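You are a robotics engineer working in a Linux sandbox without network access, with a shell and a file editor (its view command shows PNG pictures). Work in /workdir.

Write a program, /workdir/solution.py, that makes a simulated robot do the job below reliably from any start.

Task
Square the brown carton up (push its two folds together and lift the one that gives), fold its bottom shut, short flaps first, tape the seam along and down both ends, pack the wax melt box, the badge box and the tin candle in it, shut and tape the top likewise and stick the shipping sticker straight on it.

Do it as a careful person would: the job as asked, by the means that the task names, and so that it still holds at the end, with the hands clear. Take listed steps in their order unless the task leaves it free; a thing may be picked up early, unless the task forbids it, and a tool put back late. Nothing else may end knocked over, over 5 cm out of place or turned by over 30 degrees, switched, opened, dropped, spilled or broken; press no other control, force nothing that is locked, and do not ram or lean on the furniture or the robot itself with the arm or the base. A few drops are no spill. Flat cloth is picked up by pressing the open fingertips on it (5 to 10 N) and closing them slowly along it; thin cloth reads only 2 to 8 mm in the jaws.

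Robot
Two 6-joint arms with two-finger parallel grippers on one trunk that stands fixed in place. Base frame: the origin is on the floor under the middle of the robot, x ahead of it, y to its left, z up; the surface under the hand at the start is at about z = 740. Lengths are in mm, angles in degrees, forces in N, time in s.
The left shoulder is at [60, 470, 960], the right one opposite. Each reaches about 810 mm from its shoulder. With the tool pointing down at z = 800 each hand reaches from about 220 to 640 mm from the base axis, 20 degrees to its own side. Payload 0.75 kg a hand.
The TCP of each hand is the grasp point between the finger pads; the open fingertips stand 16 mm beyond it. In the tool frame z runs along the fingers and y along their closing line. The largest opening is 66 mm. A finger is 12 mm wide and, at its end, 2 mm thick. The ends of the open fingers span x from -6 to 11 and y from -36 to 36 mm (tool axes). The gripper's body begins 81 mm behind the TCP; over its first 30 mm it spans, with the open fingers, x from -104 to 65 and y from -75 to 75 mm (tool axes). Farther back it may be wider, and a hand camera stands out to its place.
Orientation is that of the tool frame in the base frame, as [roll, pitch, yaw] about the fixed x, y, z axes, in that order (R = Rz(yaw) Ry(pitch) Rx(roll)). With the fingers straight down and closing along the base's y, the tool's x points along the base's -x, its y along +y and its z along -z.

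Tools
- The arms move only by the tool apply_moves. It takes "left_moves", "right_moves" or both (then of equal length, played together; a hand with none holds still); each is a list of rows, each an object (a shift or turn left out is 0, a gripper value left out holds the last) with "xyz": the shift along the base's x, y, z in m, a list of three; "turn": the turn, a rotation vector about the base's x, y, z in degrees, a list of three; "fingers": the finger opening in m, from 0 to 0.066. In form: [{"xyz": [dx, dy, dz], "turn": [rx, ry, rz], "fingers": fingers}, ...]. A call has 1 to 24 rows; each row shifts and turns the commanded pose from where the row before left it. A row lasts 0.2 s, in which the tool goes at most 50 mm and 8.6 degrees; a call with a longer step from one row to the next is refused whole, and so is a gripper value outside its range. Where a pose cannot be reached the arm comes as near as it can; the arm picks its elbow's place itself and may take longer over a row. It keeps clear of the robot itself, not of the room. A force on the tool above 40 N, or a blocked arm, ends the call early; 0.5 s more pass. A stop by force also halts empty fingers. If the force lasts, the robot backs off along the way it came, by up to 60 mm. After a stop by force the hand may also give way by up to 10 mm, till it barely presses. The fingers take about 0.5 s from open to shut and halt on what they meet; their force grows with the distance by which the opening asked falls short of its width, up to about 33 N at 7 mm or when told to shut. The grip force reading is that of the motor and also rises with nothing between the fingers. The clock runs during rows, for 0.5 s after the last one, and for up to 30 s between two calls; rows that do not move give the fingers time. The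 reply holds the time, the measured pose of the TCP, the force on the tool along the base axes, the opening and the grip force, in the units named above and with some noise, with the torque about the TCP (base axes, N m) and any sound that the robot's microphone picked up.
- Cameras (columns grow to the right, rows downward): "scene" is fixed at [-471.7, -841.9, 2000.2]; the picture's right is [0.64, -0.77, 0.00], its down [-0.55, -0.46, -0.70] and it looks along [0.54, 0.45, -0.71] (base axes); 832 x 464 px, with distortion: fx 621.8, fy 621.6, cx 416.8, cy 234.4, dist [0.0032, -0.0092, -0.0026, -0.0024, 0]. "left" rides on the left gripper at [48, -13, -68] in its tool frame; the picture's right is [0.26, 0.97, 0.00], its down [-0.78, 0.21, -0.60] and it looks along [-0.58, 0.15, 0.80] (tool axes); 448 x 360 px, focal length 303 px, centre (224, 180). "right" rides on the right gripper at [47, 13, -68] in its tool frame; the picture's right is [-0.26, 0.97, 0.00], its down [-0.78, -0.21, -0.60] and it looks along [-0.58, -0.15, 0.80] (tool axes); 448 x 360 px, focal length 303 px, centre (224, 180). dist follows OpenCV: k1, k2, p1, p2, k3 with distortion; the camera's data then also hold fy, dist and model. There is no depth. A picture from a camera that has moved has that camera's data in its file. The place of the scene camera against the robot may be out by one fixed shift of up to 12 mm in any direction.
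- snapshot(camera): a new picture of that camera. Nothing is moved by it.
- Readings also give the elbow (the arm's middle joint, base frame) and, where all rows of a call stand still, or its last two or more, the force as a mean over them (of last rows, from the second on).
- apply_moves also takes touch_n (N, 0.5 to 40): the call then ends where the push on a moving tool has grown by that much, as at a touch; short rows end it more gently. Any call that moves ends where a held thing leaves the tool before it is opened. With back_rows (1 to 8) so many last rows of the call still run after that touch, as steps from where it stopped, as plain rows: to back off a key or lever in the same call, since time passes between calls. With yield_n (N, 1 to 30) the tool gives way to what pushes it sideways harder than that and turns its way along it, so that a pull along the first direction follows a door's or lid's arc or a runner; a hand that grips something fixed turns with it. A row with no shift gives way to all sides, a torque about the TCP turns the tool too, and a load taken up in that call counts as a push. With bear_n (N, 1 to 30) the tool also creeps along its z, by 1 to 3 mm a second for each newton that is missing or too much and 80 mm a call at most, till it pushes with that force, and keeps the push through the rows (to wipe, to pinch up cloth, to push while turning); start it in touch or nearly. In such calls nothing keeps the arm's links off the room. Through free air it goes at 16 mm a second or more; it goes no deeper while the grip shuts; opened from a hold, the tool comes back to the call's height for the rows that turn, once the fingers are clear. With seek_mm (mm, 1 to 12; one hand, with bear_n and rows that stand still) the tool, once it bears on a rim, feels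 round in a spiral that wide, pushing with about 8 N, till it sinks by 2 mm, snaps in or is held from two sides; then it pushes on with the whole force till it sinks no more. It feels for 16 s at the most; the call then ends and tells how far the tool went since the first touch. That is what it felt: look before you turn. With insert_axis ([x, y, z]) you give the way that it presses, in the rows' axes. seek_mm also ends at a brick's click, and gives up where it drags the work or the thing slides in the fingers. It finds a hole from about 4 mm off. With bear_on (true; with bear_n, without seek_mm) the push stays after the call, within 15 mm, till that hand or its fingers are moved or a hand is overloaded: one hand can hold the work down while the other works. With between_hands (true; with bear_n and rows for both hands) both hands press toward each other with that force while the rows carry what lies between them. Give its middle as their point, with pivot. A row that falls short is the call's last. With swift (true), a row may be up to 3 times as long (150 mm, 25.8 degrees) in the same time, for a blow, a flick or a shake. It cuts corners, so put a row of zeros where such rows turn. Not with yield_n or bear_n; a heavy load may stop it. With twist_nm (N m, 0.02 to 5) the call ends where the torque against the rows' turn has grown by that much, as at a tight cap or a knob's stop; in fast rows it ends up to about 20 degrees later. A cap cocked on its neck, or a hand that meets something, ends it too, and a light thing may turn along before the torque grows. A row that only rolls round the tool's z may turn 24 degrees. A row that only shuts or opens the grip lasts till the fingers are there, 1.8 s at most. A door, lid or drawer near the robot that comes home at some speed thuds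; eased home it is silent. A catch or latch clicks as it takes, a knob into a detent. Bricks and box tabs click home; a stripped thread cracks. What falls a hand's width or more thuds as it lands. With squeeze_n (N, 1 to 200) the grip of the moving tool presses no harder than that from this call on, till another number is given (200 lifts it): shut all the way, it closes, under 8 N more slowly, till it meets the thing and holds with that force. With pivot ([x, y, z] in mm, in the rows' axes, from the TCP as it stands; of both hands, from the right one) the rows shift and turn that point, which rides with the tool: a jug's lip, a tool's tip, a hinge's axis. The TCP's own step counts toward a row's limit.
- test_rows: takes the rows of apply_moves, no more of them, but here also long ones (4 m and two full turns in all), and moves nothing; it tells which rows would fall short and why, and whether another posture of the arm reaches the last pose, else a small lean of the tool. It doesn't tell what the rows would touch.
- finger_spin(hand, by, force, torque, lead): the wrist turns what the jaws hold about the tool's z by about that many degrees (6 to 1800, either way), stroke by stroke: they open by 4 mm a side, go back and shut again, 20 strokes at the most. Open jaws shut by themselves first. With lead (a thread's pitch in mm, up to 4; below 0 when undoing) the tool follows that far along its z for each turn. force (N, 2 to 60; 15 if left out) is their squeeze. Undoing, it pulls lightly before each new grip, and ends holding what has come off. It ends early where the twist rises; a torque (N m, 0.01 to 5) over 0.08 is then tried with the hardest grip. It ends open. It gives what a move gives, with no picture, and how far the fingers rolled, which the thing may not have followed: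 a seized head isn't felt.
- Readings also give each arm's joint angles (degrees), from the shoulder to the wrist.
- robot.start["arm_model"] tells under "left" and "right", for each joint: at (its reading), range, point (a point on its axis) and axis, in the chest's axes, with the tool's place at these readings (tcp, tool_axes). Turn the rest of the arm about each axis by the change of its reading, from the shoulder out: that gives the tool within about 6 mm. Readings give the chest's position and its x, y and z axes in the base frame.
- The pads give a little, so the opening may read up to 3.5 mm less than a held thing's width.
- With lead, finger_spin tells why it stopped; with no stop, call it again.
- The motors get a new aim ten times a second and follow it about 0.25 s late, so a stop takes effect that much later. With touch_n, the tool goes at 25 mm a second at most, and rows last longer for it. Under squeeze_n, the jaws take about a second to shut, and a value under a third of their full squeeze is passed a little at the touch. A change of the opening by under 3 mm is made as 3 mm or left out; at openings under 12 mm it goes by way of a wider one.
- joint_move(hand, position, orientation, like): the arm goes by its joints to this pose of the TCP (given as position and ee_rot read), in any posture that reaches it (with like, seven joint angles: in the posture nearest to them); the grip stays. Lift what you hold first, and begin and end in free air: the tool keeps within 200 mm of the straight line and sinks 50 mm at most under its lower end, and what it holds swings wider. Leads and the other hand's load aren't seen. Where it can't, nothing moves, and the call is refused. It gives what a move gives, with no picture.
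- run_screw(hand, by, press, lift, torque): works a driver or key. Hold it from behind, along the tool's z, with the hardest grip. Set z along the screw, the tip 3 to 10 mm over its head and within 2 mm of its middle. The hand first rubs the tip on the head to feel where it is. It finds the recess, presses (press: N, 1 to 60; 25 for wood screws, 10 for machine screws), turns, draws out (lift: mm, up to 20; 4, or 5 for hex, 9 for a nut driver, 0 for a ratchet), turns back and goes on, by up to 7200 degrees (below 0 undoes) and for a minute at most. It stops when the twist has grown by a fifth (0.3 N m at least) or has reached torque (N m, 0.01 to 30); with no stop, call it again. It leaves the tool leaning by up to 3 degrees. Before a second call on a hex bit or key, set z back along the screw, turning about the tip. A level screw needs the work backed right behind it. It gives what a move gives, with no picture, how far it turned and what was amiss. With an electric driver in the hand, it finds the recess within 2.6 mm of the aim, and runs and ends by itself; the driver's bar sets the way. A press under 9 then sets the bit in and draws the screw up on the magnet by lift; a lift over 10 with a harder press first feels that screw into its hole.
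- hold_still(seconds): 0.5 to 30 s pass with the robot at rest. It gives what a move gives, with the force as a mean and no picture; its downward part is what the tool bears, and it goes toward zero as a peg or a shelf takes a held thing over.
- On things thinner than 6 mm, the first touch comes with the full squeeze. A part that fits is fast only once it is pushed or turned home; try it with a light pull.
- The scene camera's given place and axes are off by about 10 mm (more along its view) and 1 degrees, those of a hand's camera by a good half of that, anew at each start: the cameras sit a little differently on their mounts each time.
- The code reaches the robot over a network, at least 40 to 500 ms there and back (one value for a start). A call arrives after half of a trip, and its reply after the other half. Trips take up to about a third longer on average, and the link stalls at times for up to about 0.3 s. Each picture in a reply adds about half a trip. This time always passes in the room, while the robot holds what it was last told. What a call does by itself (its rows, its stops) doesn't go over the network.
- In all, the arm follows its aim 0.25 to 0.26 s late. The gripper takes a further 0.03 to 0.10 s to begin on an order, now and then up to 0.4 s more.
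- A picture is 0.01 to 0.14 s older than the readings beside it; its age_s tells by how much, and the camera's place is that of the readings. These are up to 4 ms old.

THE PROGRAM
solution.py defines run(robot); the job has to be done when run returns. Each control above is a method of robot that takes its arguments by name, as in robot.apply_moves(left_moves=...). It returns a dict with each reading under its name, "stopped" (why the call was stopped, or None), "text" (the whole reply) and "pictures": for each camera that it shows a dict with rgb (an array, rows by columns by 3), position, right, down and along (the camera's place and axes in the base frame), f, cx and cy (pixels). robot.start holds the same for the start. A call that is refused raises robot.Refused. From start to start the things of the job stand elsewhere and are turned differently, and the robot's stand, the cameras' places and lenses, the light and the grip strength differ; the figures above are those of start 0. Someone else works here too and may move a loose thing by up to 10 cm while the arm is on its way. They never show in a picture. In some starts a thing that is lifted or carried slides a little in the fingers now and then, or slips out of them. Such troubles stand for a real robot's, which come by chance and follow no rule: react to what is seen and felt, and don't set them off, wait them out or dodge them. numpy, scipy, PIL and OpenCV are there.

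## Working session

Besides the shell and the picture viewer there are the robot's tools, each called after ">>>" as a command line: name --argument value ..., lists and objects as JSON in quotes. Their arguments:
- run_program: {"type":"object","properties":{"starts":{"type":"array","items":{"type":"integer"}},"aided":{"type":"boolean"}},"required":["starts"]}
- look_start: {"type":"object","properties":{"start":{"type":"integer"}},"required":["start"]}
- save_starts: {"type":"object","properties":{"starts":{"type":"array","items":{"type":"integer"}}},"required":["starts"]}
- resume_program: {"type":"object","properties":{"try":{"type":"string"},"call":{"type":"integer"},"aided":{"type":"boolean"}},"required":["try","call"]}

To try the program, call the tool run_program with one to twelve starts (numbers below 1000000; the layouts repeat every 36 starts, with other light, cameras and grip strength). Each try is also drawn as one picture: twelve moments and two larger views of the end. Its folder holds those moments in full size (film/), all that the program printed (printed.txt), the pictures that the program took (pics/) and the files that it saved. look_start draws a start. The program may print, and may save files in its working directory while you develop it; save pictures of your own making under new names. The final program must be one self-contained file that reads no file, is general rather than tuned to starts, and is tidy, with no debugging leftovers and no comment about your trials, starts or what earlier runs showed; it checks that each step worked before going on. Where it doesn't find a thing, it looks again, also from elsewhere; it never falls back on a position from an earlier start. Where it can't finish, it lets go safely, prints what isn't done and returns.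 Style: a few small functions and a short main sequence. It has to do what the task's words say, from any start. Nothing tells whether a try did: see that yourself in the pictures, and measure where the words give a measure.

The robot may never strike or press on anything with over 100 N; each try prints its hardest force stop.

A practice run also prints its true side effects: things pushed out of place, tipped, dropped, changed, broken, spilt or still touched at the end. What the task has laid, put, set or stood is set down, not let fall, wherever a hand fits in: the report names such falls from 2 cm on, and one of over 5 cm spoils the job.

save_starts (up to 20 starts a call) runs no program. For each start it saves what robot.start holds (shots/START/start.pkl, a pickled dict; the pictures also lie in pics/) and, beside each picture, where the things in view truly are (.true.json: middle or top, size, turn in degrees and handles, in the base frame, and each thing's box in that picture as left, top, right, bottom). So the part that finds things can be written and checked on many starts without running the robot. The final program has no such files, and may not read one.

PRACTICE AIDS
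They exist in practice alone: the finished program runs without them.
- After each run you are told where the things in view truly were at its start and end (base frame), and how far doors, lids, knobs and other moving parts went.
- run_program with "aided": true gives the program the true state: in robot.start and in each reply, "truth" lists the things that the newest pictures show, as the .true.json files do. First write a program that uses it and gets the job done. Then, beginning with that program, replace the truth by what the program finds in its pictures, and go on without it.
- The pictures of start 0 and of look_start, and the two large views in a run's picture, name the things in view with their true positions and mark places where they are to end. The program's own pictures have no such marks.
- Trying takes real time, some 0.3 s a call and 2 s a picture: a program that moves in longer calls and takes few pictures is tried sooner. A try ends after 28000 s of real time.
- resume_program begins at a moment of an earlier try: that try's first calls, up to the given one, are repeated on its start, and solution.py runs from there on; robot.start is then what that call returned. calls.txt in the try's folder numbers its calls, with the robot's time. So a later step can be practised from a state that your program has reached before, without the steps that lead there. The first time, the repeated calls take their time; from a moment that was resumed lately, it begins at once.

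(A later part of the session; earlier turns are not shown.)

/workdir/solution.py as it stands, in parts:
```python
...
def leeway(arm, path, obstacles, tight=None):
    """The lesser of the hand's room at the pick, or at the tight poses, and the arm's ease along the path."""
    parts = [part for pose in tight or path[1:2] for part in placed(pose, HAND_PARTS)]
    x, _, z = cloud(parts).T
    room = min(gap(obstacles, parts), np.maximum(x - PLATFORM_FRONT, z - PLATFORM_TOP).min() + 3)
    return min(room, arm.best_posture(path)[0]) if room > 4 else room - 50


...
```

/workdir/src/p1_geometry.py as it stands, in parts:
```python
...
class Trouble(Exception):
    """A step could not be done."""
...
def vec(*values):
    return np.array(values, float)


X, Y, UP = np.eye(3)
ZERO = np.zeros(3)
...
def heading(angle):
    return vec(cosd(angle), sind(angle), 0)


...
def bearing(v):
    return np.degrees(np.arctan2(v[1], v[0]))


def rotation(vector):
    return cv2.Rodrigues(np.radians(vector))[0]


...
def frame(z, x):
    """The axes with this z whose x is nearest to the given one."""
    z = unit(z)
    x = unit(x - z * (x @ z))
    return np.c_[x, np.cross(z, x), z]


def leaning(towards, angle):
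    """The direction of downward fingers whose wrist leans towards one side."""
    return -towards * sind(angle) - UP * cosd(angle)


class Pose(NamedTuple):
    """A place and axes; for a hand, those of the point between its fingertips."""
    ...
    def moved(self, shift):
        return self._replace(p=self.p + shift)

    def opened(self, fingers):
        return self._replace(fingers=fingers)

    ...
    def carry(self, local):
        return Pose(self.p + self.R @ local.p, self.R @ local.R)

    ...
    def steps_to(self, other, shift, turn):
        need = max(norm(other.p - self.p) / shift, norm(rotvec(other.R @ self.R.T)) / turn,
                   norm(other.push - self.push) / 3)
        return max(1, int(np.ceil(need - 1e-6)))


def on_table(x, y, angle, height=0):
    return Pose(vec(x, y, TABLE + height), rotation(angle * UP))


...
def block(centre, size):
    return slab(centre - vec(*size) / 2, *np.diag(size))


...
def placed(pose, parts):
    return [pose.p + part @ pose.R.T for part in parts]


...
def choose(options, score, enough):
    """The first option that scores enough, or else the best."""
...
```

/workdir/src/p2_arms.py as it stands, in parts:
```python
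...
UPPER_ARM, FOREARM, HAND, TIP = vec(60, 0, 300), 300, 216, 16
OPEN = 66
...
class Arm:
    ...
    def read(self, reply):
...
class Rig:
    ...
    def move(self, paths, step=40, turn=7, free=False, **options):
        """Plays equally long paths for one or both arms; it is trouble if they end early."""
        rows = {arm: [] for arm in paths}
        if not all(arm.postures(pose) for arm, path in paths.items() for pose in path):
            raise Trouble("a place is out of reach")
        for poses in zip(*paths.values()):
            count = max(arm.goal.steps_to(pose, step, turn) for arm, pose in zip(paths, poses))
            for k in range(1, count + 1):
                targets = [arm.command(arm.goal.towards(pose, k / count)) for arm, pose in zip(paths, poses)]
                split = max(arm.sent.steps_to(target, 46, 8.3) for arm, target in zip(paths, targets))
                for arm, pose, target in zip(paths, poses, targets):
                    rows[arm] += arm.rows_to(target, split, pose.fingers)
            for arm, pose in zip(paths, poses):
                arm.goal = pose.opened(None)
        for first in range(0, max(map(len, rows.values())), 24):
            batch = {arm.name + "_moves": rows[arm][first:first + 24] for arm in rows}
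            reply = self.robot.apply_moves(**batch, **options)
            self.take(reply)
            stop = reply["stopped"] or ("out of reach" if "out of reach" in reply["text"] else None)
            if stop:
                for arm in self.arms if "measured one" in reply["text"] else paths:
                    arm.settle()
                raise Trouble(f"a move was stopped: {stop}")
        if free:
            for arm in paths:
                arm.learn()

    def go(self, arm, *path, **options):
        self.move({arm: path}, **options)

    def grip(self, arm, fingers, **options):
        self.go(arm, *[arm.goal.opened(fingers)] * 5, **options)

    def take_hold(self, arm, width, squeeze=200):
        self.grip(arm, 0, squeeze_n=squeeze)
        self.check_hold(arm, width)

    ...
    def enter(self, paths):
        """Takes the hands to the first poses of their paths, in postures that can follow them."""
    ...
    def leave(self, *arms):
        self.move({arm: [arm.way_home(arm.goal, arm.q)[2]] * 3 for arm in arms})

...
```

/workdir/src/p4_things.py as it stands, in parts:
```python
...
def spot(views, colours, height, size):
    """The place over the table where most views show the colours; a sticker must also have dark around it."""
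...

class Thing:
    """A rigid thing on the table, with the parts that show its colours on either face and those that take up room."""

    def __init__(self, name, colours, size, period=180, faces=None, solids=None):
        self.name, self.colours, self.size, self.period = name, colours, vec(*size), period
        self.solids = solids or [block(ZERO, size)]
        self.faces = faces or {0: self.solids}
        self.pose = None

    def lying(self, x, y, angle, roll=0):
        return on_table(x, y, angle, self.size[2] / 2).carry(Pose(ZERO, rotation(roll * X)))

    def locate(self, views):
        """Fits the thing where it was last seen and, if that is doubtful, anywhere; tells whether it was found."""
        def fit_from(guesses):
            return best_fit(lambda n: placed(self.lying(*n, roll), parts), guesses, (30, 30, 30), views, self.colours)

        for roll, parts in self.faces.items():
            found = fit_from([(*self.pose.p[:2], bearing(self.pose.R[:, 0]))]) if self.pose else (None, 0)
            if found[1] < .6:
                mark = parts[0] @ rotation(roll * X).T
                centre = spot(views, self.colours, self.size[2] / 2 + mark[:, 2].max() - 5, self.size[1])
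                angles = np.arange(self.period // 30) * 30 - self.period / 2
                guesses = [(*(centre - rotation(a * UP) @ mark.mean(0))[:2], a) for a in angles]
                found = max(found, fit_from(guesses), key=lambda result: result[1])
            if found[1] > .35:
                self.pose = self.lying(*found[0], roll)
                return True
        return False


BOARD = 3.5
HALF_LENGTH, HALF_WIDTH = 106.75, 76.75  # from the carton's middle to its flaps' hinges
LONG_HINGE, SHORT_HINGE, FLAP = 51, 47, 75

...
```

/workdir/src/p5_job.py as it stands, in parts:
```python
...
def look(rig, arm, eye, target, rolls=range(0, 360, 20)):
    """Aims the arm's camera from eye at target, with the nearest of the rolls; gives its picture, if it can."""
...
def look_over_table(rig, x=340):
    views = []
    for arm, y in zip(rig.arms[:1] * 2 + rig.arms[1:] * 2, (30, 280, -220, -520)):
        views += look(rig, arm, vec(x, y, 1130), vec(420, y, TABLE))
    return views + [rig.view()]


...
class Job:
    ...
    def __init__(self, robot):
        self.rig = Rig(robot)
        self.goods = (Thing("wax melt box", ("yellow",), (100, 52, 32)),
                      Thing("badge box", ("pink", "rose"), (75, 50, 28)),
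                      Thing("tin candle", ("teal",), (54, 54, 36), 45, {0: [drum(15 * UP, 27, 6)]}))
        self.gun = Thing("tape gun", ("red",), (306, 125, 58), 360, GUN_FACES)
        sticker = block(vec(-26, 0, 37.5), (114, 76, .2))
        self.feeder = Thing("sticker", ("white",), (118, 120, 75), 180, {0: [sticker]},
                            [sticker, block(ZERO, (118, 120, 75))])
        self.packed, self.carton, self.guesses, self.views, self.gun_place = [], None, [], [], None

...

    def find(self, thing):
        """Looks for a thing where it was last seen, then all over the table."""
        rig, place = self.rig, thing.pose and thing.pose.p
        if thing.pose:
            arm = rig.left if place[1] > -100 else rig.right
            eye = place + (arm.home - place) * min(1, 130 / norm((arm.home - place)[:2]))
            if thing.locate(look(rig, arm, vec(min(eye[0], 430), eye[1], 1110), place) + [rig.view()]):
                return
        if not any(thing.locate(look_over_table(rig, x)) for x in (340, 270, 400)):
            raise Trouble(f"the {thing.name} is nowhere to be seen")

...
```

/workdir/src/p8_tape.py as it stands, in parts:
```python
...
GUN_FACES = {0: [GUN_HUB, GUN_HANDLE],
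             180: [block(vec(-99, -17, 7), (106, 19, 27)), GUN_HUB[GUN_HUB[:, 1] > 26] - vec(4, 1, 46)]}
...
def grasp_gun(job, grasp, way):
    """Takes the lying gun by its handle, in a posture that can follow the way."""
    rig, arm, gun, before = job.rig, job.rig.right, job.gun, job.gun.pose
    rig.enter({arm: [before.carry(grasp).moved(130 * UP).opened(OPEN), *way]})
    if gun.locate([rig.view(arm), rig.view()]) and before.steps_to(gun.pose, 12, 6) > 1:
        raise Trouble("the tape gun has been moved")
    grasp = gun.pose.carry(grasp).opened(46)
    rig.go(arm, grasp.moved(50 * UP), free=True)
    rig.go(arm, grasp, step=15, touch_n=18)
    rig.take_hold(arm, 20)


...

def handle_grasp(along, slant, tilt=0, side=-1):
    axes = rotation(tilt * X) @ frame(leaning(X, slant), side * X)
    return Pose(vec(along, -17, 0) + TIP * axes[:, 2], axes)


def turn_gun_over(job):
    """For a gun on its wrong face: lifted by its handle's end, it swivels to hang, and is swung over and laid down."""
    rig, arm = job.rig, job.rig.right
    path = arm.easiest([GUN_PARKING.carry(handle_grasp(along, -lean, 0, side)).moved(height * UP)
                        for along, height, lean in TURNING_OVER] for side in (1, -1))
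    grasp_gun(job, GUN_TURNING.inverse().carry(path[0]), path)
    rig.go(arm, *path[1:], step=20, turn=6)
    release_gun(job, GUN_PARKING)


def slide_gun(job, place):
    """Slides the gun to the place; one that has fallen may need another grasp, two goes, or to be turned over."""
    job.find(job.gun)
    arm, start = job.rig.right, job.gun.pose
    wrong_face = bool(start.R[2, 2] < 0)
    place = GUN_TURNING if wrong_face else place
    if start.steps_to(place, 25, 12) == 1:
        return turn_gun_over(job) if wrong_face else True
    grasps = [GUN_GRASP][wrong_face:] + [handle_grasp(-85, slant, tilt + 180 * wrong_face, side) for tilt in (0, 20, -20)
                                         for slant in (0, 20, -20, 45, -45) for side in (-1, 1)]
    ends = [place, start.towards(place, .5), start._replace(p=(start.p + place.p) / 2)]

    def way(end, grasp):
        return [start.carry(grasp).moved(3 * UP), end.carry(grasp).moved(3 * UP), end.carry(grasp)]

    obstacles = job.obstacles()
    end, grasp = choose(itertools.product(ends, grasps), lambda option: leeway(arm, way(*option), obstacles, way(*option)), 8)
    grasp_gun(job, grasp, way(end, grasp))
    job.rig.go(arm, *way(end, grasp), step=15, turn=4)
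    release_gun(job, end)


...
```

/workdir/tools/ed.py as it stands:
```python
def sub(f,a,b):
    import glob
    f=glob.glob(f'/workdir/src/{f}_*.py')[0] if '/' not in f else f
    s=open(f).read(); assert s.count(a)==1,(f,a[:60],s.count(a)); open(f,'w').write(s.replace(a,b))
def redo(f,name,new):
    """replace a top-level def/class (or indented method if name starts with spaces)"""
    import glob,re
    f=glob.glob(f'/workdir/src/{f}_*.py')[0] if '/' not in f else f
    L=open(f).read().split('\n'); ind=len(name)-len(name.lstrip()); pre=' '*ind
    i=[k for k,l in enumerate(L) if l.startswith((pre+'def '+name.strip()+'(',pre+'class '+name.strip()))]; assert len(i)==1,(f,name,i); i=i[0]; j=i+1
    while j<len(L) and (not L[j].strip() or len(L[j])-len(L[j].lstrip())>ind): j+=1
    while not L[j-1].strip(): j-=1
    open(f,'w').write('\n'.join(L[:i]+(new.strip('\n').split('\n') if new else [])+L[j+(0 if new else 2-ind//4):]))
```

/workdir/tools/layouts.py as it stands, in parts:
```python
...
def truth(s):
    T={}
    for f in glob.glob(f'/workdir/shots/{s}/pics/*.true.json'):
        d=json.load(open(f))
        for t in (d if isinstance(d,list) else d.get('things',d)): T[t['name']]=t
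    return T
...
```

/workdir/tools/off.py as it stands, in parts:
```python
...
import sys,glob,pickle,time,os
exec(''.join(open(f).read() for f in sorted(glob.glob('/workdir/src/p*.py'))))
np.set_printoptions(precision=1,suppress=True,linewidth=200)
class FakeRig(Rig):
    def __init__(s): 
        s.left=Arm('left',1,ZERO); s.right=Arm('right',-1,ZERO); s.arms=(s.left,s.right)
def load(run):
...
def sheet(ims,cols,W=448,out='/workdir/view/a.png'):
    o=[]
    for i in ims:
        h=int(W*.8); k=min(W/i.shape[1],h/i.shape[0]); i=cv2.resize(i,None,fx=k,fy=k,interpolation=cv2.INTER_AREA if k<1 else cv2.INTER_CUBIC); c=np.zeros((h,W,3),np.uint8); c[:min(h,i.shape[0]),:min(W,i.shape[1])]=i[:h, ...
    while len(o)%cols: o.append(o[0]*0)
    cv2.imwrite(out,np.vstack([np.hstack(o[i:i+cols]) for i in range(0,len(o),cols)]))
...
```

>>> run_program --starts '[3,24,16]' --aided true

```text
start 3: the program ran to its end; ended at 398 s after 254 calls; force stops 0; side effects: none; picture: runs/087_start3/film.png
truly, at the start (base frame, mm): brown carton middle [343.0, -178.0, 742.0], turned -91.0 degrees; wax melt box middle [413.0, -15.0, 756.0], turned -174.0 degrees; brown carton inside top [299.0, -178.0, 818.0], turned -91.0 degrees; badge box middle [245.0, 126.0, 754.0], turned 93.0 degrees; tin candle middle [282.0, -3.0, 758.0], turned -97.0 degrees; shipping sticker middle [327.0, 218.0, 815.0], turned -94.0 degrees; label feeder middle [353.0, 216.0, 777.0], turned -94.0 degrees; brown carton left wall middle [344.0, -148.0, 748.0], turned to 2.0 degrees (shut 90.0, open 0.0); brown carton left top flap middle [429.0, -149.0, 748.0], turned to 0.0 degrees (shut 90.0, open 0.0); brown carton front top flap middle [432.0, -179.0, 742.0], turned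 to 0.0 degrees (shut 90.0, open 0.0); brown carton back wall middle [342.0, -328.0, 751.0], turned to 178.0 degrees (shut 90.0, open 0.0); brown carton left bottom flap middle [259.0, -147.0, 748.0], turned to 0.0 degrees (shut 90.0, open 0.0); brown carton front bottom flap middle [254.0, -177.0, 742.0], turned to 0.0 degrees (shut 90.0, open 0.0); brown carton back top flap middle [431.0, -329.0, 751.0], turned to 0.0 degrees (shut 90.0, open 0.0); brown carton back bottom flap middle [253.0, -327.0, 751.0], turned to 0.0 degrees (shut 90.0, open 0.0); leaflet middle [637.0, -120.0, 873.0], turned -100.0 degrees
truly, at the end (base frame, mm): wax melt box middle [413.0, -15.0, 756.0], turned -174.0 degrees; brown carton inside top [299.0, -178.0, 818.0], turned -91.0 degrees; badge box middle [245.0, 126.0, 754.0], turned 93.0 degrees; tin candle middle [282.0, -3.0, 758.0], turned -97.0 degrees; shipping sticker middle [327.0, 218.0, 815.0], turned -94.0 degrees; label feeder middle [353.0, 216.0, 777.0], turned -94.0 degrees; brown carton back wall middle [342.0, -328.0, 751.0], turned to 178.0 degrees (shut 90.0, open 0.0); brown carton back top flap middle [431.0, -329.0, 751.0], turned to 0.0 degrees (shut 90.0, open 0.0); brown carton back bottom flap middle [253.0, -327.0, 751.0], turned to 0.0 degrees (shut 90.0, open 0.0); brown carton front top flap middle [432.0, -179.0, 742.0], turned to 0.0 degrees (shut 90.0, open 0.0); brown carton left wall middle [344.0, -148.0, 748.0], turned to 2.0 degrees (shut 90.0, open 0.0); brown carton front bottom flap middle [254.0, -177.0, 742.0], turned to 0.0 degrees (shut 90.0, open 0.0); brown carton left top flap middle [429.0, -149.0, 748.0], turned to 0.0 degrees (shut 90.0, open 0.0); brown carton left bottom flap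 middle [259.0, -147.0, 748.0], turned to 0.0 degrees (shut 90.0, open 0.0); red tape gun middle [400.0, -709.0, 767.0], turned 178.0 degrees
truly, parts that move: brown carton left wall turns from 90 (shut) to 0 (open) degrees: 2 at the start, 2 to 2 on the way, 2 at the end; brown carton left top flap turns from 90 (shut) to 0 (open) degrees: 0 at the start, 0 to 0 on the way, 0 at the end; brown carton front top flap turns from 90 (shut) to 0 (open) degrees: 0 at the start, 0 to 0 on the way, 0 at the end; brown carton back wall turns from 90 (shut) to 0 (open) degrees: 178 at the start, 178 to 178 on the way, 178 at the end; brown carton left bottom flap turns from 90 (shut) to 0 (open) degrees: 0 at the start, 0 to 0 on the way, 0 at the end; brown carton front bottom flap turns from 90 (shut) to 0 (open) degrees: 0 at the start, 0 to 0 on the way, 0 at the end; brown carton back top flap turns from 90 (shut) to 0 (open) degrees: 0 at the start, 0 to 0 on the way, 0 at the end; brown carton back bottom flap turns from 90 (shut) to 0 (open) degrees: 0 at the start, 0 to 0 on the way, 0 at the end

start 24: the program ran to its end; ended at 652 s after 375 calls; force stops 0; side effects: none; picture: runs/087_start24/film.png
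truly, at the start (base frame, mm): brown carton middle [446.0, -269.0, 742.0], turned -83.0 degrees; wax melt box middle [330.0, -53.0, 756.0], turned 80.0 degrees; brown carton inside top [402.0, -275.0, 818.0], turned -83.0 degrees; badge box middle [289.0, 175.0, 754.0], turned 50.0 degrees; tin candle middle [234.0, 43.0, 758.0], turned 156.0 degrees; shipping sticker middle [387.0, 119.0, 815.0], turned -96.0 degrees; label feeder middle [413.0, 117.0, 777.0], turned -96.0 degrees; brown carton left bottom flap middle [358.0, -250.0, 748.0], turned to 0.0 degrees (shut 90.0, open 0.0); brown carton front bottom flap middle [358.0, -280.0, 742.0], turned to 0.0 degrees (shut 90.0, open 0.0); brown carton left wall middle [442.0, -239.0, 748.0], turned to 2.0 degrees (shut 90.0, open 0.0); brown carton back bottom flap middle [376.0, -429.0, 751.0], turned to 0.0 degrees (shut 90.0, open 0.0); brown carton left top flap middle [527.0, -229.0, 748.0], turned to 0.0 degrees (shut 90.0, open 0.0); brown carton back wall middle [464.0, -418.0, 751.0], turned to 178.0 degrees (shut 90.0, open 0.0); brown carton front top flap middle [534.0, -258.0, 742.0], turned to 0.0 degrees (shut 90.0, open 0.0); brown carton right bottom flap middle [384.0, -458.0, 744.0], turned to -0.0 degrees (shut 90.0, open 0.0); brown carton right wall middle [468.0, -448.0, 744.0], turned to 2.0 degrees (shut 90.0, open 0.0)
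truly, at the end (base frame, mm): wax melt box middle [330.0, -53.0, 756.0], turned 80.0 degrees; brown carton inside top [408.0, -262.0, 822.0], turned -88.0 degrees; badge box middle [289.0, 175.0, 754.0], turned 50.0 degrees; tin candle middle [234.0, 43.0, 758.0], turned 156.0 degrees; shipping sticker middle [387.0, 119.0, 815.0], turned -96.0 degrees; red tape gun middle [425.0, -450.0, 799.0], turned 168.0 degrees; label feeder middle [413.0, 117.0, 777.0], turned -96.0 degrees; brown carton back bottom flap middle [370.0, -411.0, 749.0], turned to 0.4 degrees (shut 90.0, open 0.0); brown carton right bottom flap middle [375.0, -441.0, 742.0], turned to 0.0 degrees (shut 90.0, open 0.0); brown carton back wall middle [458.0, -408.0, 749.0], turned to 178.0 degrees (shut 90.0, open 0.0); brown carton right wall middle [459.0, -438.0, 742.0], turned to 2.0 degrees (shut 90.0, open 0.0); brown carton front bottom flap middle [364.0, -261.0, 746.0], turned to 0.4 degrees (shut 90.0, open 0.0); brown carton left bottom flap middle [366.0, -231.0, 753.0], turned to -0.2 degrees (shut 90.0, open 0.0); brown carton back top flap middle [547.0, -404.0, 749.0], turned to 0.4 degrees (shut 90.0, open 0.0); brown carton left wall middle [451.0, -228.0, 753.0], turned to 2.0 degrees (shut 90.0, open 0.0); brown carton right top flap middle [544.0, -434.0, 742.0], turned to -0.0 degrees (shut 90.0, open 0.0)
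truly, parts that move: brown carton left bottom flap turns from 90 (shut) to 0 (open) degrees: 0 at the start, -0.2 to 0 on the way, -0.2 at the end; brown carton front bottom flap turns from 90 (shut) to 0 (open) degrees: 0 at the start, 0 to 0.4 on the way, 0.4 at the end; brown carton left wall turns from 90 (shut) to 0 (open) degrees: 2 at the start, 2 to 2 on the way, 2 at the end; brown carton back bottom flap turns from 90 (shut) to 0 (open) degrees: 0 at the start, 0 to 0.4 on the way, 0.4 at the end; brown carton left top flap turns from 90 (shut) to 0 (open) degrees: 0 at the start, 0 to 0.4 on the way, 0.4 at the end; brown carton back wall turns from 90 (shut) to 0 (open) degrees: 178 at the start, 178 to 178 on the way, 178 at the end; brown carton front top flap turns from 90 (shut) to 0 (open) degrees: 0 at the start, -0.1 to 0 on the way, -0.1 at the end; brown carton right bottom flap turns from 90 (shut) to 0 (open) degrees: -0 at the start, -0 to -0 on the way, 0 at the end

start 16: the program ran to its end; ended at 365 s after 254 calls; force stops 0; side effects: none; picture: runs/087_start16/film.png
truly, at the start (base frame, mm): wax melt box middle [335.0, 282.0, 756.0], turned -83.0 degrees; brown carton inside top [238.0, -100.0, 818.0], turned -71.0 degrees; badge box middle [244.0, 172.0, 754.0], turned -5.0 degrees; tin candle middle [469.0, 73.0, 758.0], turned -172.0 degrees; shipping sticker middle [463.0, 225.0, 815.0], turned -97.0 degrees; brown carton back wall middle [328.0, -228.0, 751.0], turned to 178.0 degrees (shut 90.0, open 0.0); brown carton left wall middle [270.0, -57.0, 748.0], turned to 2.0 degrees (shut 90.0, open 0.0); brown carton front top flap middle [364.0, -57.0, 742.0], turned to 0.0 degrees (shut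 90.0, open 0.0); brown carton left top flap middle [351.0, -30.0, 748.0], turned to 0.0 degrees (shut 90.0, open 0.0); brown carton back top flap middle [412.0, -199.0, 751.0], turned to 0.0 degrees (shut 90.0, open 0.0); brown carton front bottom flap middle [196.0, -114.0, 742.0], turned to 0.0 degrees (shut 90.0, open 0.0); brown carton left bottom flap middle [190.0, -84.0, 748.0], turned to 0.0 degrees (shut 90.0, open 0.0); brown carton back bottom flap middle [244.0, -256.0, 751.0], turned to 0.0 degrees (shut 90.0, open 0.0); label feeder middle [489.0, 222.0, 777.0], turned -97.0 degrees; red tape gun middle [430.0, -467.0, 769.0], turned -7.0 degrees; leaflet middle [731.0, -63.0, 873.0], turned -92.0 degrees
truly, at the end (base frame, mm): wax melt box middle [335.0, 282.0, 756.0], turned -83.0 degrees; brown carton inside top [238.0, -100.0, 818.0], turned -71.0 degrees; badge box middle [244.0, 172.0, 754.0], turned -5.0 degrees; tin candle middle [469.0, 73.0, 758.0], turned -172.0 degrees; shipping sticker middle [463.0, 225.0, 815.0], turned -97.0 degrees; label feeder middle [489.0, 222.0, 777.0], turned -97.0 degrees; brown carton back wall middle [328.0, -228.0, 751.0], turned to 178.0 degrees (shut 90.0, open 0.0); brown carton back bottom flap middle [244.0, -256.0, 751.0], turned to 0.0 degrees (shut 90.0, open 0.0); brown carton right top flap middle [418.0, -229.0, 744.0], turned to -0.0 degrees (shut 90.0, open 0.0); brown carton back top flap middle [412.0, -199.0, 751.0], turned to 0.0 degrees (shut 90.0, open 0.0); brown carton left top flap middle [351.0, -30.0, 748.0], turned to 0.0 degrees (shut 90.0, open 0.0); brown carton left wall middle [270.0, -57.0, 748.0], turned to 2.0 degrees (shut 90.0, open 0.0); brown carton front top flap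 middle [364.0, -57.0, 742.0], turned to 0.0 degrees (shut 90.0, open 0.0); red tape gun middle [431.0, -689.0, 767.0], turned 6.0 degrees; brown carton left bottom flap middle [190.0, -84.0, 748.0], turned to 0.0 degrees (shut 90.0, open 0.0)
truly, parts that move: brown carton back wall turns from 90 (shut) to 0 (open) degrees: 178 at the start, 178 to 178 on the way, 178 at the end; brown carton left wall turns from 90 (shut) to 0 (open) degrees: 2 at the start, 2 to 2 on the way, 2 at the end; brown carton front top flap turns from 90 (shut) to 0 (open) degrees: 0 at the start, 0 to 0 on the way, 0 at the end; brown carton left top flap turns from 90 (shut) to 0 (open) degrees: 0 at the start, 0 to 0 on the way, 0 at the end; brown carton back top flap turns from 90 (shut) to 0 (open) degrees: 0 at the start, 0 to 0 on the way, 0 at the end; brown carton front bottom flap turns from 90 (shut) to 0 (open) degrees: 0 at the start, 0 to 0 on the way, 0 at the end; brown carton left bottom flap turns from 90 (shut) to 0 (open) degrees: 0 at the start, 0 to 0 on the way, 0 at the end; brown carton back bottom flap turns from 90 (shut) to 0 (open) degrees: 0 at the start, 0 to 0 on the way, 0 at the end
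```

```bash
cd /workdir; for r in 3 24 16; do echo "--- $r"; grep -E "====|##|!" runs/087_start$r/log.txt | sed -n '/round 0/,$p' | grep -v "grasp_gun tape" | sed 's/  *## //; s/tape gun //; s/ | true//; s/\.0\b//g; s/a move was stopped: //' | cut -c1-100 | head -42; done
```

```text
--- 3
==== round 0 t 42
[45] find 468.8 -553.8 -6.3 8.8 ([467, -556, 769], -7, 0)
[59] find 423.6 -644.7 6 9 ([422, -647, 769], 6, 0)
[62] find 423.4 -644.9 6.1 8.8 ([422, -647, 769], 6, 0)
[77] find 405 -660.6 95.6 8 ([403, -662, 769], 95, 0)
[92] find 388.5 -683.5 -176.2 9 ([386, -684, 769], -176, 0)
==== round 1 d 104
[107] find 424.7 -685.6 4.2 1.5 8.3 ([420, -686, 767], 5, 176)
[122] find 408.2 -658.3 -84.7 0.9 8.1 ([405, -659, 767], -85, 175)
[137] find 386.2 -662.4 -171.8 1.2 6.9 ([381, -658, 767], -175, 176)
TROUBLE the has been moved
[152] find 383.6 -668.8 -173.1 1.1 6.9 ([384, -665, 767], -176, 176)
TROUBLE the has been moved
[167] find 386.3 -676.1 -174.2 1.2 6.9 ([387, -672, 767], -177, 176)
TROUBLE the has been moved
[182] find 388.6 -682 -175.1 1.1 6.8 ([390, -678, 767], -178, 176)
TROUBLE the has been moved
[197] find 391.1 -689.2 -175.8 1.2 7.1 ([392, -686, 767], -179, 175)
TROUBLE the has been moved
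[212] find 393.7 -692.6 -178.6 1.2 6.4 ([394, -692, 767], -180, 175)
TROUBLE the has been moved
[227] find 394.6 -701 -177.6 1.2 6.6 ([396, -697, 767], 179, 176)
TROUBLE the has been moved
[242] find 397.9 -705.4 179.8 1.1 6.5 ([398, -704, 767], 179, 175)
TROUBLE the has been moved
TROUBLE the has been moved
==== FAILED the has been moved
--- 24
==== round 0 t 40
[43] find 405.5 -619.6 -3.4 8.8 ([406, -620, 769], -3, 0)
[57] find 418.7 -646.2 5.5 8.8 ([418, -646, 769], 6, 0)
[60] find 417.4 -647.4 5.5 9 ([418, -646, 769], 6, 0)
      ! stopped in row 4 (right hand): the force on the tool changed by as much as was asked; the co
TROUBLE stopped in row 4 (right hand): the force on the tool changed by as much as was asked; the co
[77] find 421 -649.2 5.2 8.9 ([422, -648, 769], 6, 0)
      ! stopped in row 4 (right hand): the force on the tool changed by as much as was asked; the co
TROUBLE stopped in row 4 (right hand): the force on the tool changed by as much as was asked; the co
[94] find 423.6 -651.2 5.1 8.9 ([425, -650, 769], 6, 0)
      ! stopped in row 4 (right hand): the force on the tool changed by as much as was asked; the co
TROUBLE stopped in row 4 (right hand): the force on the tool changed by as much as was asked; the co
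[111] find 427.6 -654.2 4.9 8.8 ([429, -653, 769], 5, 0)
      ! stopped in row 3 (right hand): the force on the tool changed by as much as was asked; the co
TROUBLE stopped in row 3 (right hand): the force on the tool changed by as much as was asked; the co
[128] find 434.7 -656.1 4.6 8.9 ([436, -655, 769], 5, 0)
      ! stopped in row 3 (right hand): the force on the tool changed by as much as was asked; the co
TROUBLE stopped in row 3 (right hand): the force on the tool changed by as much as was asked; the co
TROUBLE stopped in row 3 (right hand): the force on the tool changed by as much as was asked; the co
==== round 1 d 144
[147] find 444.4 -659.7 4 8.9 ([445, -659, 769], 4, 0)
[161] find 420.4 -650 4.6 8.8 ([421, -649, 769], 5, 0)
      ! heard: thud
==== round 2 t 174
[177] find 453.7 -393.3 147.3 0 6.5 ([429, -447, 799], 167, 92)
      ! stopped in row 4 (right hand): the force on the tool changed by as much as was asked; the co
TROUBLE stopped in row 4 (right hand): the force on the tool changed by as much as was asked; the co
[194] find NOT FOUND 2.9 3 ([429, -447, 799], 167, 92)
[203] find 600.5 -521.3 -27.9 3.9 4.4 ([429, -447, 799], 167, 92)
TROUBLE the has been moved
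[218] find NOT FOUND 3.1 3.5 ([429, -447, 799], 167, 92)
[227] find NOT FOUND 3.5 3.5 ([429, -447, 799], 167, 92)
[236] find 604.6 -521.6 -27.1 4.2 4.1 ([429, -447, 799], 167, 92)
TROUBLE the has been moved
[251] find 445.2 -399.5 150.9 3.3 3.6 ([429, -447, 799], 167, 92)
      ! stopped in row 3 (right hand): the force on the tool changed by as much as was asked; the co
TROUBLE stopped in row 3 (right hand): the force on the tool changed by as much as was asked; the co
[268] find 598.2 -522.4 -27.6 2.9 3.5 ([425, -450, 799], 168, 92)
TROUBLE the has been moved
[283] find NOT FOUND 3.2 3.4 ([425, -450, 799], 168, 92)
[292] find 600.3 -522.1 -26.9 3.8 3.8 ([425, -450, 799], 168, 92)
TROUBLE the has been moved
--- 16
==== round 0 t 42
[45] find 428.9 -465.5 -7.4 9 ([430, -467, 769], -7, 0)
[59] find 423 -645.5 7 8.8 ([423, -650, 769], 7, 0)
[62] find 422.8 -644.8 6.9 8.8 ([423, -650, 769], 7, 0)
[77] find 401.9 -661.2 96.3 8.5 ([404, -666, 769], 96, 0)
[92] find 382.8 -683.1 -175.3 8.8 ([386, -687, 769], -175, 0)
==== round 1 d 104
[107] find 431.7 -687.1 5.2 0.9 8 ([431, -689, 767], 6, 176)
TROUBLE the has been moved
[122] find 430.8 -685.8 5.3 0.9 7.6 ([431, -689, 767], 6, 176)
TROUBLE the has been moved
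[137] find 430.6 -685.8 5.6 0.9 7.5 ([431, -689, 767], 6, 176)
TROUBLE the has been moved
[152] find 430.4 -685.7 5.6 1 7.6 ([431, -689, 767], 6, 176)
TROUBLE the has been moved
[167] find 430.3 -685.9 5.5 1 7.8 ([431, -689, 767], 6, 176)
TROUBLE the has been moved
[182] find 430.6 -685.2 5.6 1 7.6 ([431, -689, 767], 6, 176)
TROUBLE the has been moved
[197] find 430.3 -685.7 5.6 0.9 7.8 ([431, -689, 767], 6, 176)
TROUBLE the has been moved
[212] find 430.3 -685.9 5.5 1 7.6 ([431, -689, 767], 6, 176)
TROUBLE the has been moved
[227] find 430 -686 5.7 0.9 7.7 ([431, -689, 767], 6, 176)
TROUBLE the has been moved
[242] find 430.3 -685.8 5.4 0.9 7.5 ([431, -689, 767], 6, 176)
TROUBLE the has been moved
TROUBLE the has been moved
==== FAILED the has been moved
```

```bash
cd /workdir; sed -n '/\[137\] find/,/\[152\] find/p' runs/087_start3/log.txt | cut -c1-150; echo; sed -n '/\[60\] find/,/\[77\] find/p' runs/087_start24/log.txt | cut -c1-150 | head -14; grep "grasp_gun tape" runs/087_start16/log.txt | tail -2 | cut -c1-130
```

```text
  ## [137] find tape gun 386.2 -662.4 -171.8 1.2 6.9 | true ([381.0, -658.0, 767.0], -175.0, 176)
[138] jump r 361 -401 1030 q 12 -9 103 1 87 6
[139] enter r 495.4 -662.7 883.4 e -2.2 0.9 0.4 F -2 2 -2 P 0 0 0  op 65.9 q -25 28 81 1 72 -31
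  ## [141] grasp_gun tape gun 378.3 -694.6 -175.2 5.7 1.3 | true ([382.0, -661.0, 767.0], -175.0, 176)
  ## TROUBLE the tape gun has been moved
[142] strive l 339.0 219.5 1028.4 e -1.0 -0.5 -1.6 F -1 2 -1 P 0 0 0  op 65.9 q 63 -5 109 138 -70 82
[143] strive l 339.3 219.2 1028.6 e -0.7 -0.8 -1.4 F -2 2 -2 P 0 0 0  op 65.9 q 63 -5 109 138 -70 82
[144] strive r 496.3 -662.8 883.7 e -0.0 -0.0 -0.0 F -2 2 1 P 0 0 0  op 65.9 q -25 28 81 2 72 -31
[145] strive r 496.4 -662.9 883.7 e 0.1 -0.1 -0.0 F -2 1 -1 P 0 0 0  op 65.9 q -25 28 80 2 72 -31
[146] strive r 496.3 -662.4 942.8 e -0.3 0.6 -0.8 F 1 -1 -2 P 0 0 0  op 65.9 q -25 25 74 2 82 -31
[147] strive r 496.3 -662.8 983.1 e -0.3 0.2 -0.5 F 0 -1 -1 P 0 0 0  op 65.9 q -25 24 67 2 89 -31
[148] strive r 359.1 -399.7 1032.8 e -0.9 0.3 2.8 F 1 0 -1 P 0 0 0  op 65.9 q 12 -10 103 2 87 6
[149] strive r 357.9 -399.5 1033.0 e -2.1 0.5 3.0 F 1 1 0 P 0 0 0  op 65.9 q 12 -10 103 2 87 6
[150] jump r 367 -599 1013 q -11 12 87 -19 107 -13
  ## [152] find tape gun 383.6 -668.8 -173.1 1.1 6.9 | true ([384.0, -665.0, 767.0], -176.0, 176)

  ## [60] find tape gun 417.4 -647.4 5.5 9.0 | true ([418.0, -646.0, 769.0], 6.0, 0)
[61] jump r 360 -400 1026 q 25 -7 103 162 -90 19
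[62] enter r 324.8 -679.2 886.5 e 1.3 -1.7 -1.8 F -2 1 1 P 0 0 0  op 65.8 q -19 26 98 148 -93 -10
  ## [64] grasp_gun tape gun 417.7 -643.2 6.8 6.7 | true ([418.0, -646.0, 769.0], 6.0, 0)
[65] grasp_gun r 324.3 -676.3 811.7 e -0.2 -1.0 3.3 F 1 0 2 P 0 0 0  op 45.6 q -18 35 101 147 -83 -4
      ! stopped in row 4 (right hand): the force on the tool changed by as much as was asked; the commanded pose now lies on the row's line, as far al
  ## TROUBLE a move was stopped: stopped in row 4 (right hand): the force on the tool changed by as much as was asked; the commanded pose now lies on 
[66] grasp_gun r 328.0 -677.4 769.9 e -0.0 -0.0 -0.0 F 0 0 4 P 0 0 0  op 45.6 q -18 41 100 146 -79 1
[67] strive l 338.7 220.9 1026.8 e -1.3 0.9 -3.2 F 0 3 -1 P 0 0 0  op 66.1 q 64 -6 110 137 -72 82
[68] strive l 338.8 220.7 1026.9 e -1.2 0.7 -3.1 F -2 1 0 P 0 0 0  op 66.1 q 64 -6 110 137 -72 82
[69] strive r 327.4 -675.6 770.6 e -0.6 1.5 0.6 F -3 0 1 P 0 0 0  op 65.8 q -18 41 99 147 -80 0
[70] strive r 327.5 -675.6 770.7 e -0.5 1.5 0.7 F -2 0 1 P 0 0 0  op 65.8 q -18 41 99 147 -79 0
[71] strive r 364.9 -656.2 808.6 e -3.2 0.8 -1.2 F 0 0 -2 P 0 0 0  op 65.8 q -14 40 91 150 -89 -3
[72] strive r 366.3 -656.0 847.9 e -1.9 0.9 -1.8 F 1 0 -2 P 0 0 0  op 65.8 q -14 36 91 150 -93 -5
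  ## [231] grasp_gun tape gun 445.6 -682.6 6.3 1.0 8.2 | true ([431.0, -689.0, 767.0], 6.0, 176)
  ## [246] grasp_gun tape gun 445.1 -682.7 6.3 1.0 8.3 | true ([431.0, -689.0, 767.0], 6.0, 176)
```

```bash
cd /workdir; cat > /tmp/t.py <<'EOF'
exec(open('/workdir/tools/off.py').read())
rig,V,T=load('087_start24'); A=[v for v in V if 192<=v.n<=203]
rig2,V2,T2=load('085_start24'); B=[v for v in V2 if v.by.startswith(('find','look_over')) and v.n>390][:4]
print([(v.n,v.by) for v in A+B]); print(A[-1].truth.get('red tape gun'),B[-1].truth.get('red tape gun'))
sheet([v.rgb[...,::-1] for v in [A[0],A[1],A[-3],A[-2],A[-1]]+B[:3]],4,400)
EOF
python3 /tmp/t.py
```

```text
[(193, 'find<slide_gun'), (194, 'find<slide_gun'), (196, 'look_over_table<find'), (198, 'look_over_table<find'), (200, 'look_over_table<find'), (202, 'look_over_table<find'), (203, 'look_over_table<find'), (401, 'find<slide_gun'), (402, 'find<slide_gun'), (416, 'find<slide_gun'), (417, 'find<slide_gun')]
{'name': 'red tape gun', 'centre': [429.0, -447.0, 799.0], 'size': [307.0, 125.0, 58.0], 'yaw': 167.0, 'tilt': 92, 'foot_top_z': [683.0, 914.0], 'handles': [[520.0, -469.0, 780.0]]} {'name': 'red tape gun', 'centre': [673.0, -369.0, 793.0], 'size': [307.0, 125.0, 58.0], 'yaw': 93.0, 'tilt': 56, 'foot_top_z': [681.0, 905.0], 'handles': [[688.0, -461.0, 777.0]]}
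```

View /workdir/view/a.png

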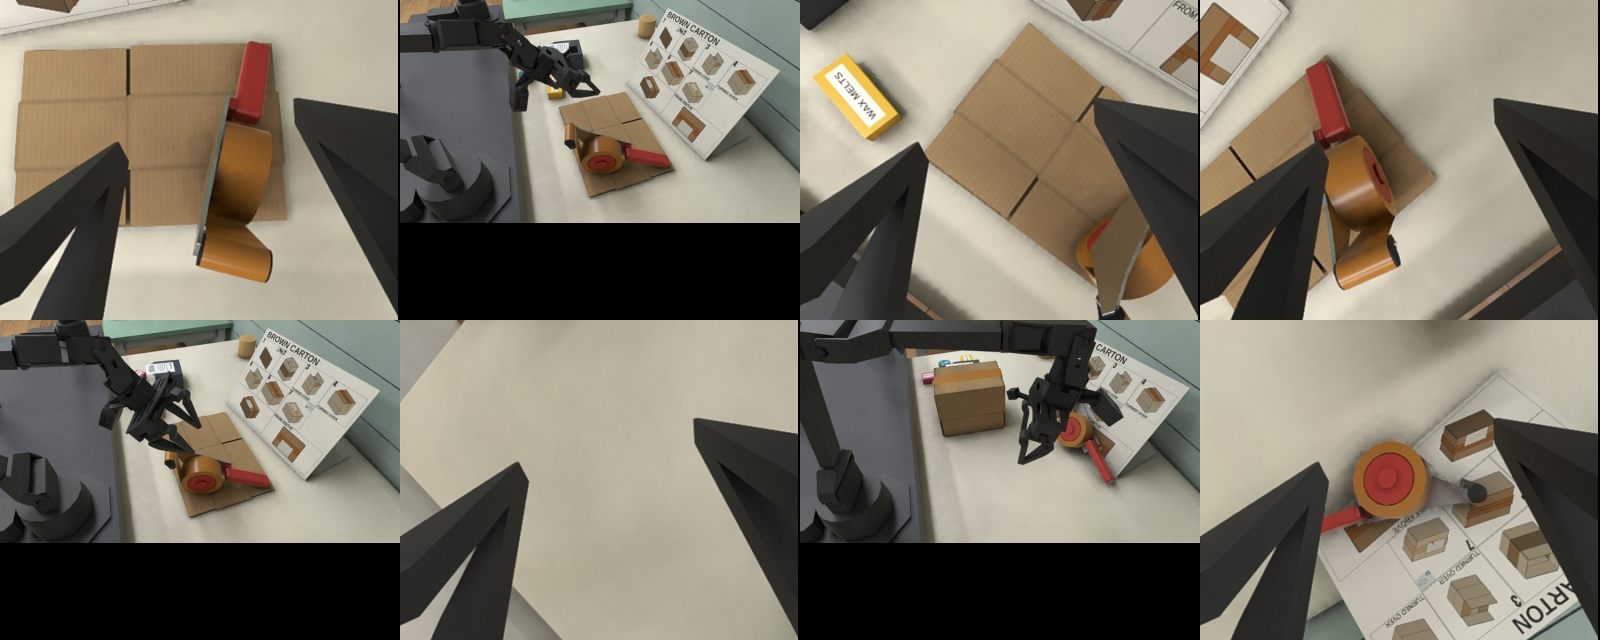

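```bash
cd /workdir; cat > /tmp/e.py <<'EOF'
exec(open('/workdir/tools/ed.py').read())
import glob
f=[g for g in glob.glob('/workdir/src/p*.py') if 'class Thing' in open(g).read()][0]
sub(f,'''    def __init__(self, name, colours, size, period=180, faces=None, solids=None):
        self.name, self.colours, self.size, self.period = name, colours, vec(*size), period
''','''    def __init__(self, name, colours, size, period=180, faces=None, solids=None, sure=.35):
        self.name, self.colours, self.size, self.period, self.sure = name, colours, vec(*size), period, sure
''')
redo(f,'    locate','''
    def locate(self, views):
        """Fits the thing where it was last seen and, if that is doubtful, anywhere; tells whether it was found."""
        def fit_from(guesses, roll):
            numbers, quality = best_fit(lambda n: placed(self.lying(*n, roll), self.faces[roll]), guesses, (30, 30, 30),
                                        views, self.colours)
            return self.lying(*numbers, roll), quality

        def fits():
            if self.pose:
                yield fit_from([(*self.pose.p[:2], bearing(self.pose.R[:, 0]))], 180 * (self.pose.R[2, 2] < 0))
            for roll, parts in self.faces.items():
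                mark = parts[0] @ rotation(roll * X).T
                centre = spot(views, self.colours, self.size[2] / 2 + mark[:, 2].max() - 5, self.size[1])
                angles = np.arange(self.period // 30) * 30 - self.period / 2
                yield fit_from([(*(centre - rotation(a * UP) @ mark.mean(0))[:2], a) for a in angles], roll)

        pose, quality = choose(fits(), lambda result: result[1], max(.6, self.sure + .1))
        if quality > self.sure:
            self.pose = pose
        return quality > self.sure
''')
sub('p5',"360, GUN_FACES)","360, GUN_FACES, sure=.58)")
sub('p8','''def turn_gun_over(job):''','''def find_handle(views):
    """The pose of the gun's handle, however the gun lies, and how well it fits."""
    def handle(numbers):
        return Pose(numbers[:3], rotation(numbers[3] * UP) @ rotation(numbers[4] * Y))

    spots = [spot(views, ("red",), height, 40) + height * UP for height in (45, 120, 210)]
    guesses = [(*(centre + off * heading(angle)), angle, 0) for centre in spots for angle in range(0, 180, 30) for off in (0, 120, -120)]
    numbers, quality = best_fit(lambda n: placed(handle(n), [block(ZERO, (120, 23, 23))]), guesses, (30, 30, 30, 30, 20), views, ("red",))
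    return handle(numbers), quality


def turn_gun_over(job):''')
EOF
python3 /tmp/e.py; cat > /tmp/t.py <<'EOF'
exec(open('/workdir/tools/off.py').read())
for r,lo in (('087_start24',170),('085_start24',395),('087_start16',105),('087_start3',105)):
    rig,V,T=load(r); G=[]
    for v in V:
        if v.n<lo or not v.by.startswith(('find','look_over','grasp_gun')): continue
        if G and v.n-G[-1][-1].n<=2 and G[-1][-1].arm is not None: G[-1].append(v)
        else: G.append([v])
    for g in G[:5]:
        gun=Thing("tape gun", ("red",), (306, 125, 58), 360, GUN_FACES,sure=.58); Q=[]; bf=best_fit
        def best_fit(*a): x=bf(*a); Q.append(x[1]); return x
        ok=gun.locate(g); best_fit=bf; t0=time.time(); h,q=find_handle(g); t=[v.truth['red tape gun'] for v in g if 'red tape gun' in v.truth]
        print(r[-2:],[v.n for v in g],'flat',np.round(Q,2).tolist(),ok and (gun.pose.p[:2],round(gun.pose.R[2,2])),'handle',h.p,round(bearing(h.R[:,0])),'%.2f %.0fs'%(q,time.time()-t0),t and (t[0]['handles'],t[0]['yaw'],t[0]['tilt']))
EOF
python3 /tmp/t.py | sed 's/array//g'
```

```text
24 [176, 177] flat [0.27, 0.65] (([ 453.7, -393.3]), -1) handle [ 501.  -481.4  801.2] 132 0.75 3s ([[520.0, -469.0, 780.0]], 167.0, 92)
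24 [180, 181] flat [0.27, 0.46] False handle [ 381.1 -494.4  843.7] 41 0.73 3s ([[520.0, -469.0, 780.0]], 167.0, 92)
24 [193, 194] flat [0.15, 0.3] False handle [ 511.2 -472.   783.1] 167 0.65 3s ([[520.0, -469.0, 780.0]], 167.0, 92)
24 [196, 198, 200, 202, 203] flat [0.15, 0.44] False handle [ 515.4 -467.1  775.4] 166 0.78 5s ([[520.0, -469.0, 780.0]], 167.0, 92)
24 [206, 207] flat [0.14, 0.35] False handle [ 360.2 -537.1  910. ] 100 0.63 3s ([[520.0, -469.0, 780.0]], 167.0, 92)
24 [401, 402] flat [0.43, 0.2] False handle [ 717.  -417.9  729.4] 78 0.61 3s []
24 [416, 417] flat [0.48, 0.2] False handle [ 461.9 -590.5 1084.6] 56 0.60 3s ([[688.0, -461.0, 777.0]], 93.0, 56)
24 [423, 424] flat [0.41, 0.26] False handle [ 688.4 -461.9  776. ] 91 0.41 3s ([[688.0, -461.0, 777.0]], 93.0, 56)
24 [430, 431] flat [0.38, 0.26] False handle [ 694.7 -453.5  754.3] 79 0.52 3s ([[688.0, -461.0, 777.0]], 93.0, 56)
24 [437, 438] flat [0.39, 0.26] False handle [ 688.  -462.3  776.9] 91 0.45 3s ([[688.0, -461.0, 777.0]], 93.0, 56)
16 [106, 107] flat [0.11, 0.8] (([ 431.7, -687.1]), -1) handle [ 324.1 -700.2  715.3] 6 0.75 3s ([[337.0, -682.0, 761.0]], 6.0, 176)
16 [110, 111] flat [0.1, 0.81] (([ 444.9, -682.2]), -1) handle [ 351.5 -677.1  737.5] -174 0.85 3s ([[337.0, -682.0, 761.0]], 6.0, 176)
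16 [121, 122] flat [0.09, 0.76] (([ 430.8, -685.8]), -1) handle [ 317.9 -710.9  671.5] 5 0.70 3s ([[337.0, -682.0, 761.0]], 6.0, 176)
16 [125, 126] flat [0.1, 0.86] (([ 244.7, -670.4]), -1) handle [ 354.2 -678.1  734.1] 6 0.85 3s ([[337.0, -682.0, 761.0]], 6.0, 176)
16 [136, 137] flat [0.09, 0.75] (([ 430.6, -685.8]), -1) handle [ 317.4 -711.3  671.4] 4 0.71 3s ([[337.0, -682.0, 761.0]], 6.0, 176)
t3 [106, 107] flat [0.15, 0.83] (([ 424.7, -685.6]), -1) handle [ 327.5 -680.   751. ] -7 0.61 3s ([[326.0, -677.0, 761.0]], 5.0, 176)
t3 [110, 111] flat [0.13, 0.81] (([ 435.1, -682.4]), -1) handle [ 331.9 -674.7  757.7] 3 0.97 3s ([[326.0, -677.0, 761.0]], 5.0, 176)
t3 [121, 122] flat [0.09, 0.81] (([ 408.2, -658.3]), -1) handle [ 418.8 -564.1  759.1] 95 0.78 3s ([[413.0, -564.0, 761.0]], -85.0, 176)
t3 [125, 126] flat [0.1, 0.8] (([ 410.4, -659.3]), -1) handle [ 420.1 -544.5  730.1] 94 0.67 3s ([[417.0, -563.0, 761.0]], -86.0, 175)
t3 [136, 137] flat [0.12, 0.69] (([ 386.2, -662.4]), -1) handle [ 494.8 -675.3  738. ] -1 0.76 3s ([[476.0, -667.0, 761.0]], -175.0, 176)
```

```bash
cd /workdir; cat > /tmp/e.py <<'EOF'
exec(open('/workdir/tools/ed.py').read())
redo('p8','handle_grasp','''
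def handle_grasp(along, slant, tilt=0, side=-1):
    axes = rotation(tilt * X) @ frame(leaning(X, slant), side * X)
    return Pose(vec(along, -17, 0) + TIP * axes[:, 2], axes)


def lay_gun_flat(job):
    """For a gun that stands on its edge or leans on something: drawn off by its handle and tipped, it falls flat."""
    rig, arm, obstacles = job.rig, job.rig.right, job.obstacles()
    views = look_over_table(rig, 270)
    target = find_handle(views)[0].p
    for x, y in ((330, -680), (450, -560), (420, -360)):
        views += look(rig, arm, vec(x, y, 1080), target)
    handle, quality = find_handle(views)
    if quality < .4:
        raise Trouble("the tape gun is nowhere to be seen")

    def path_with(tilt, slant, side, tip):
        grasp = handle_grasp(0, slant, tilt, side).moved(17 * Y)
        pick = handle.carry(grasp)
        end = on_table(400, -600, bearing(handle.R[:, 0]), 45)
        tipped = end.carry(Pose(ZERO, rotation(tip * X))).carry(grasp)
        return [pick.moved(-110 * pick.R[:, 2]).opened(OPEN), pick, end.carry(grasp)._replace(p=vec(400, -600, pick.p[2] + 5)),
                end.carry(grasp), tipped, tipped.moved(-70 * tipped.R[:, 2])]

    options = itertools.product((0, 20, -20, 40, -40), (0, 20, -20, 40, -40), (1, -1), (50, -50))
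    path = choose((path_with(*option) for option in options if abs(option[0] + option[3]) <= 50),
                  lambda path: leeway(arm, path, obstacles), 8)
    rig.enter({arm: path})
    rig.go(arm, path[1], step=15, touch_n=18)
    rig.take_hold(arm, 27)
    rig.go(arm, *path[2:-1], step=15, turn=5)
    rig.grip(arm, OPEN)
    rig.go(arm, path[-1], step=20)
    rig.leave(arm)
''')
sub('p8','''    job.find(job.gun)
    arm, start = job.rig.right, job.gun.pose
''','''    try:
        job.find(job.gun, sweeps=1)
    except Trouble:
        return lay_gun_flat(job)
    arm, start = job.rig.right, job.gun.pose
''')
sub('p5',"    def find(self, thing):","    def find(self, thing, sweeps=3):")
sub('p5',"for x in (340, 270, 400)):\n            raise Trouble(f\"the {thing.name} is nowhere","for x in (340, 270, 400)[:sweeps]):\n            raise Trouble(f\"the {thing.name} is nowhere")
sub('p8',"(0, 20, -20, 45, -45)","(0, 20, -20, -45)")
sub('p8',"before.steps_to(gun.pose, 12, 6) > 1","before.steps_to(gun.pose, 25, 10) > 1")
EOF
python3 /tmp/e.py; grep -n "def find_handle" -A3 src/p8_tape.py | head -5; grep -n "TROUBLE the right arm cannot" -m1 -B12 runs/085_start24/log.txt | cut -c1-110 | head -14; grep -n "find tape gun" runs/085_start24/log.txt | sed -n '3,5p' | cut -c1-120
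```

```text
85:def find_handle(views):
86-    """The pose of the gun's handle, however the gun lies, and how well it fits."""
87-    def handle(numbers):
88-        return Pose(numbers[:3], rotation(numbers[3] * UP) @ rotation(numbers[4] * Y))
423-[390] release_gun r 367.2 -672.0 749.7 e 4.7 -2.6 0.7 F 2 -1 -1 P 0 0 0  op 49.6 q -30 28 111 -9 47 -33
424-[391] release_gun r 363.0 -670.4 858.3 e 0.6 -0.9 -0.7 F 1 0 -1 P 0 0 0  op 49.6 q -30 15 108 -7 65 -36
425-[392] leave r 360.2 -400.6 1027.2 e 0.2 -0.6 -2.8 F -3 0 -2 P 0 0 0  op 65.5 q 13 -4 97 0 95 4
426-[393] jump l 348 177 1084 q 17 -7 130 99 68 36
427-[395] jump r 351 -358 1067 q -4 4 95 40 111 -35
428-  ## [397] see_carton inverted 380.2 -118.6 -3.4 88.8 flaps 90 90 90 90 q 0.91 (2s) | true 380.5 -115.5 86
429-  ## shows 11111111111111 65666666655555
430-[398] jump l 201 -66 1001 q 72 17 82 12 49 65
431-  ## shows 000 000
432-  ## taped False
433-[400] jump r 399 -553 1015 q -10 11 83 -6 104 11
434-  ## [402] find tape gun 640.9 -302.1 -101.2 0.0 4.3 | true None
435:  ## TROUBLE the right arm cannot follow its path
332:  ## [308] find tape gun 421.6 -643.5 5.6 8.0 | true ([423.0, -645.0, 769.0], 6.0, 0)
434:  ## [402] find tape gun 640.9 -302.1 -101.2 0.0 4.3 | true None
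449:  ## [417] find tape gun 661.3 -374.0 93.4 2.1 4.8 | true ([673.0, -369.0, 793.0], 93.0, 56)
```

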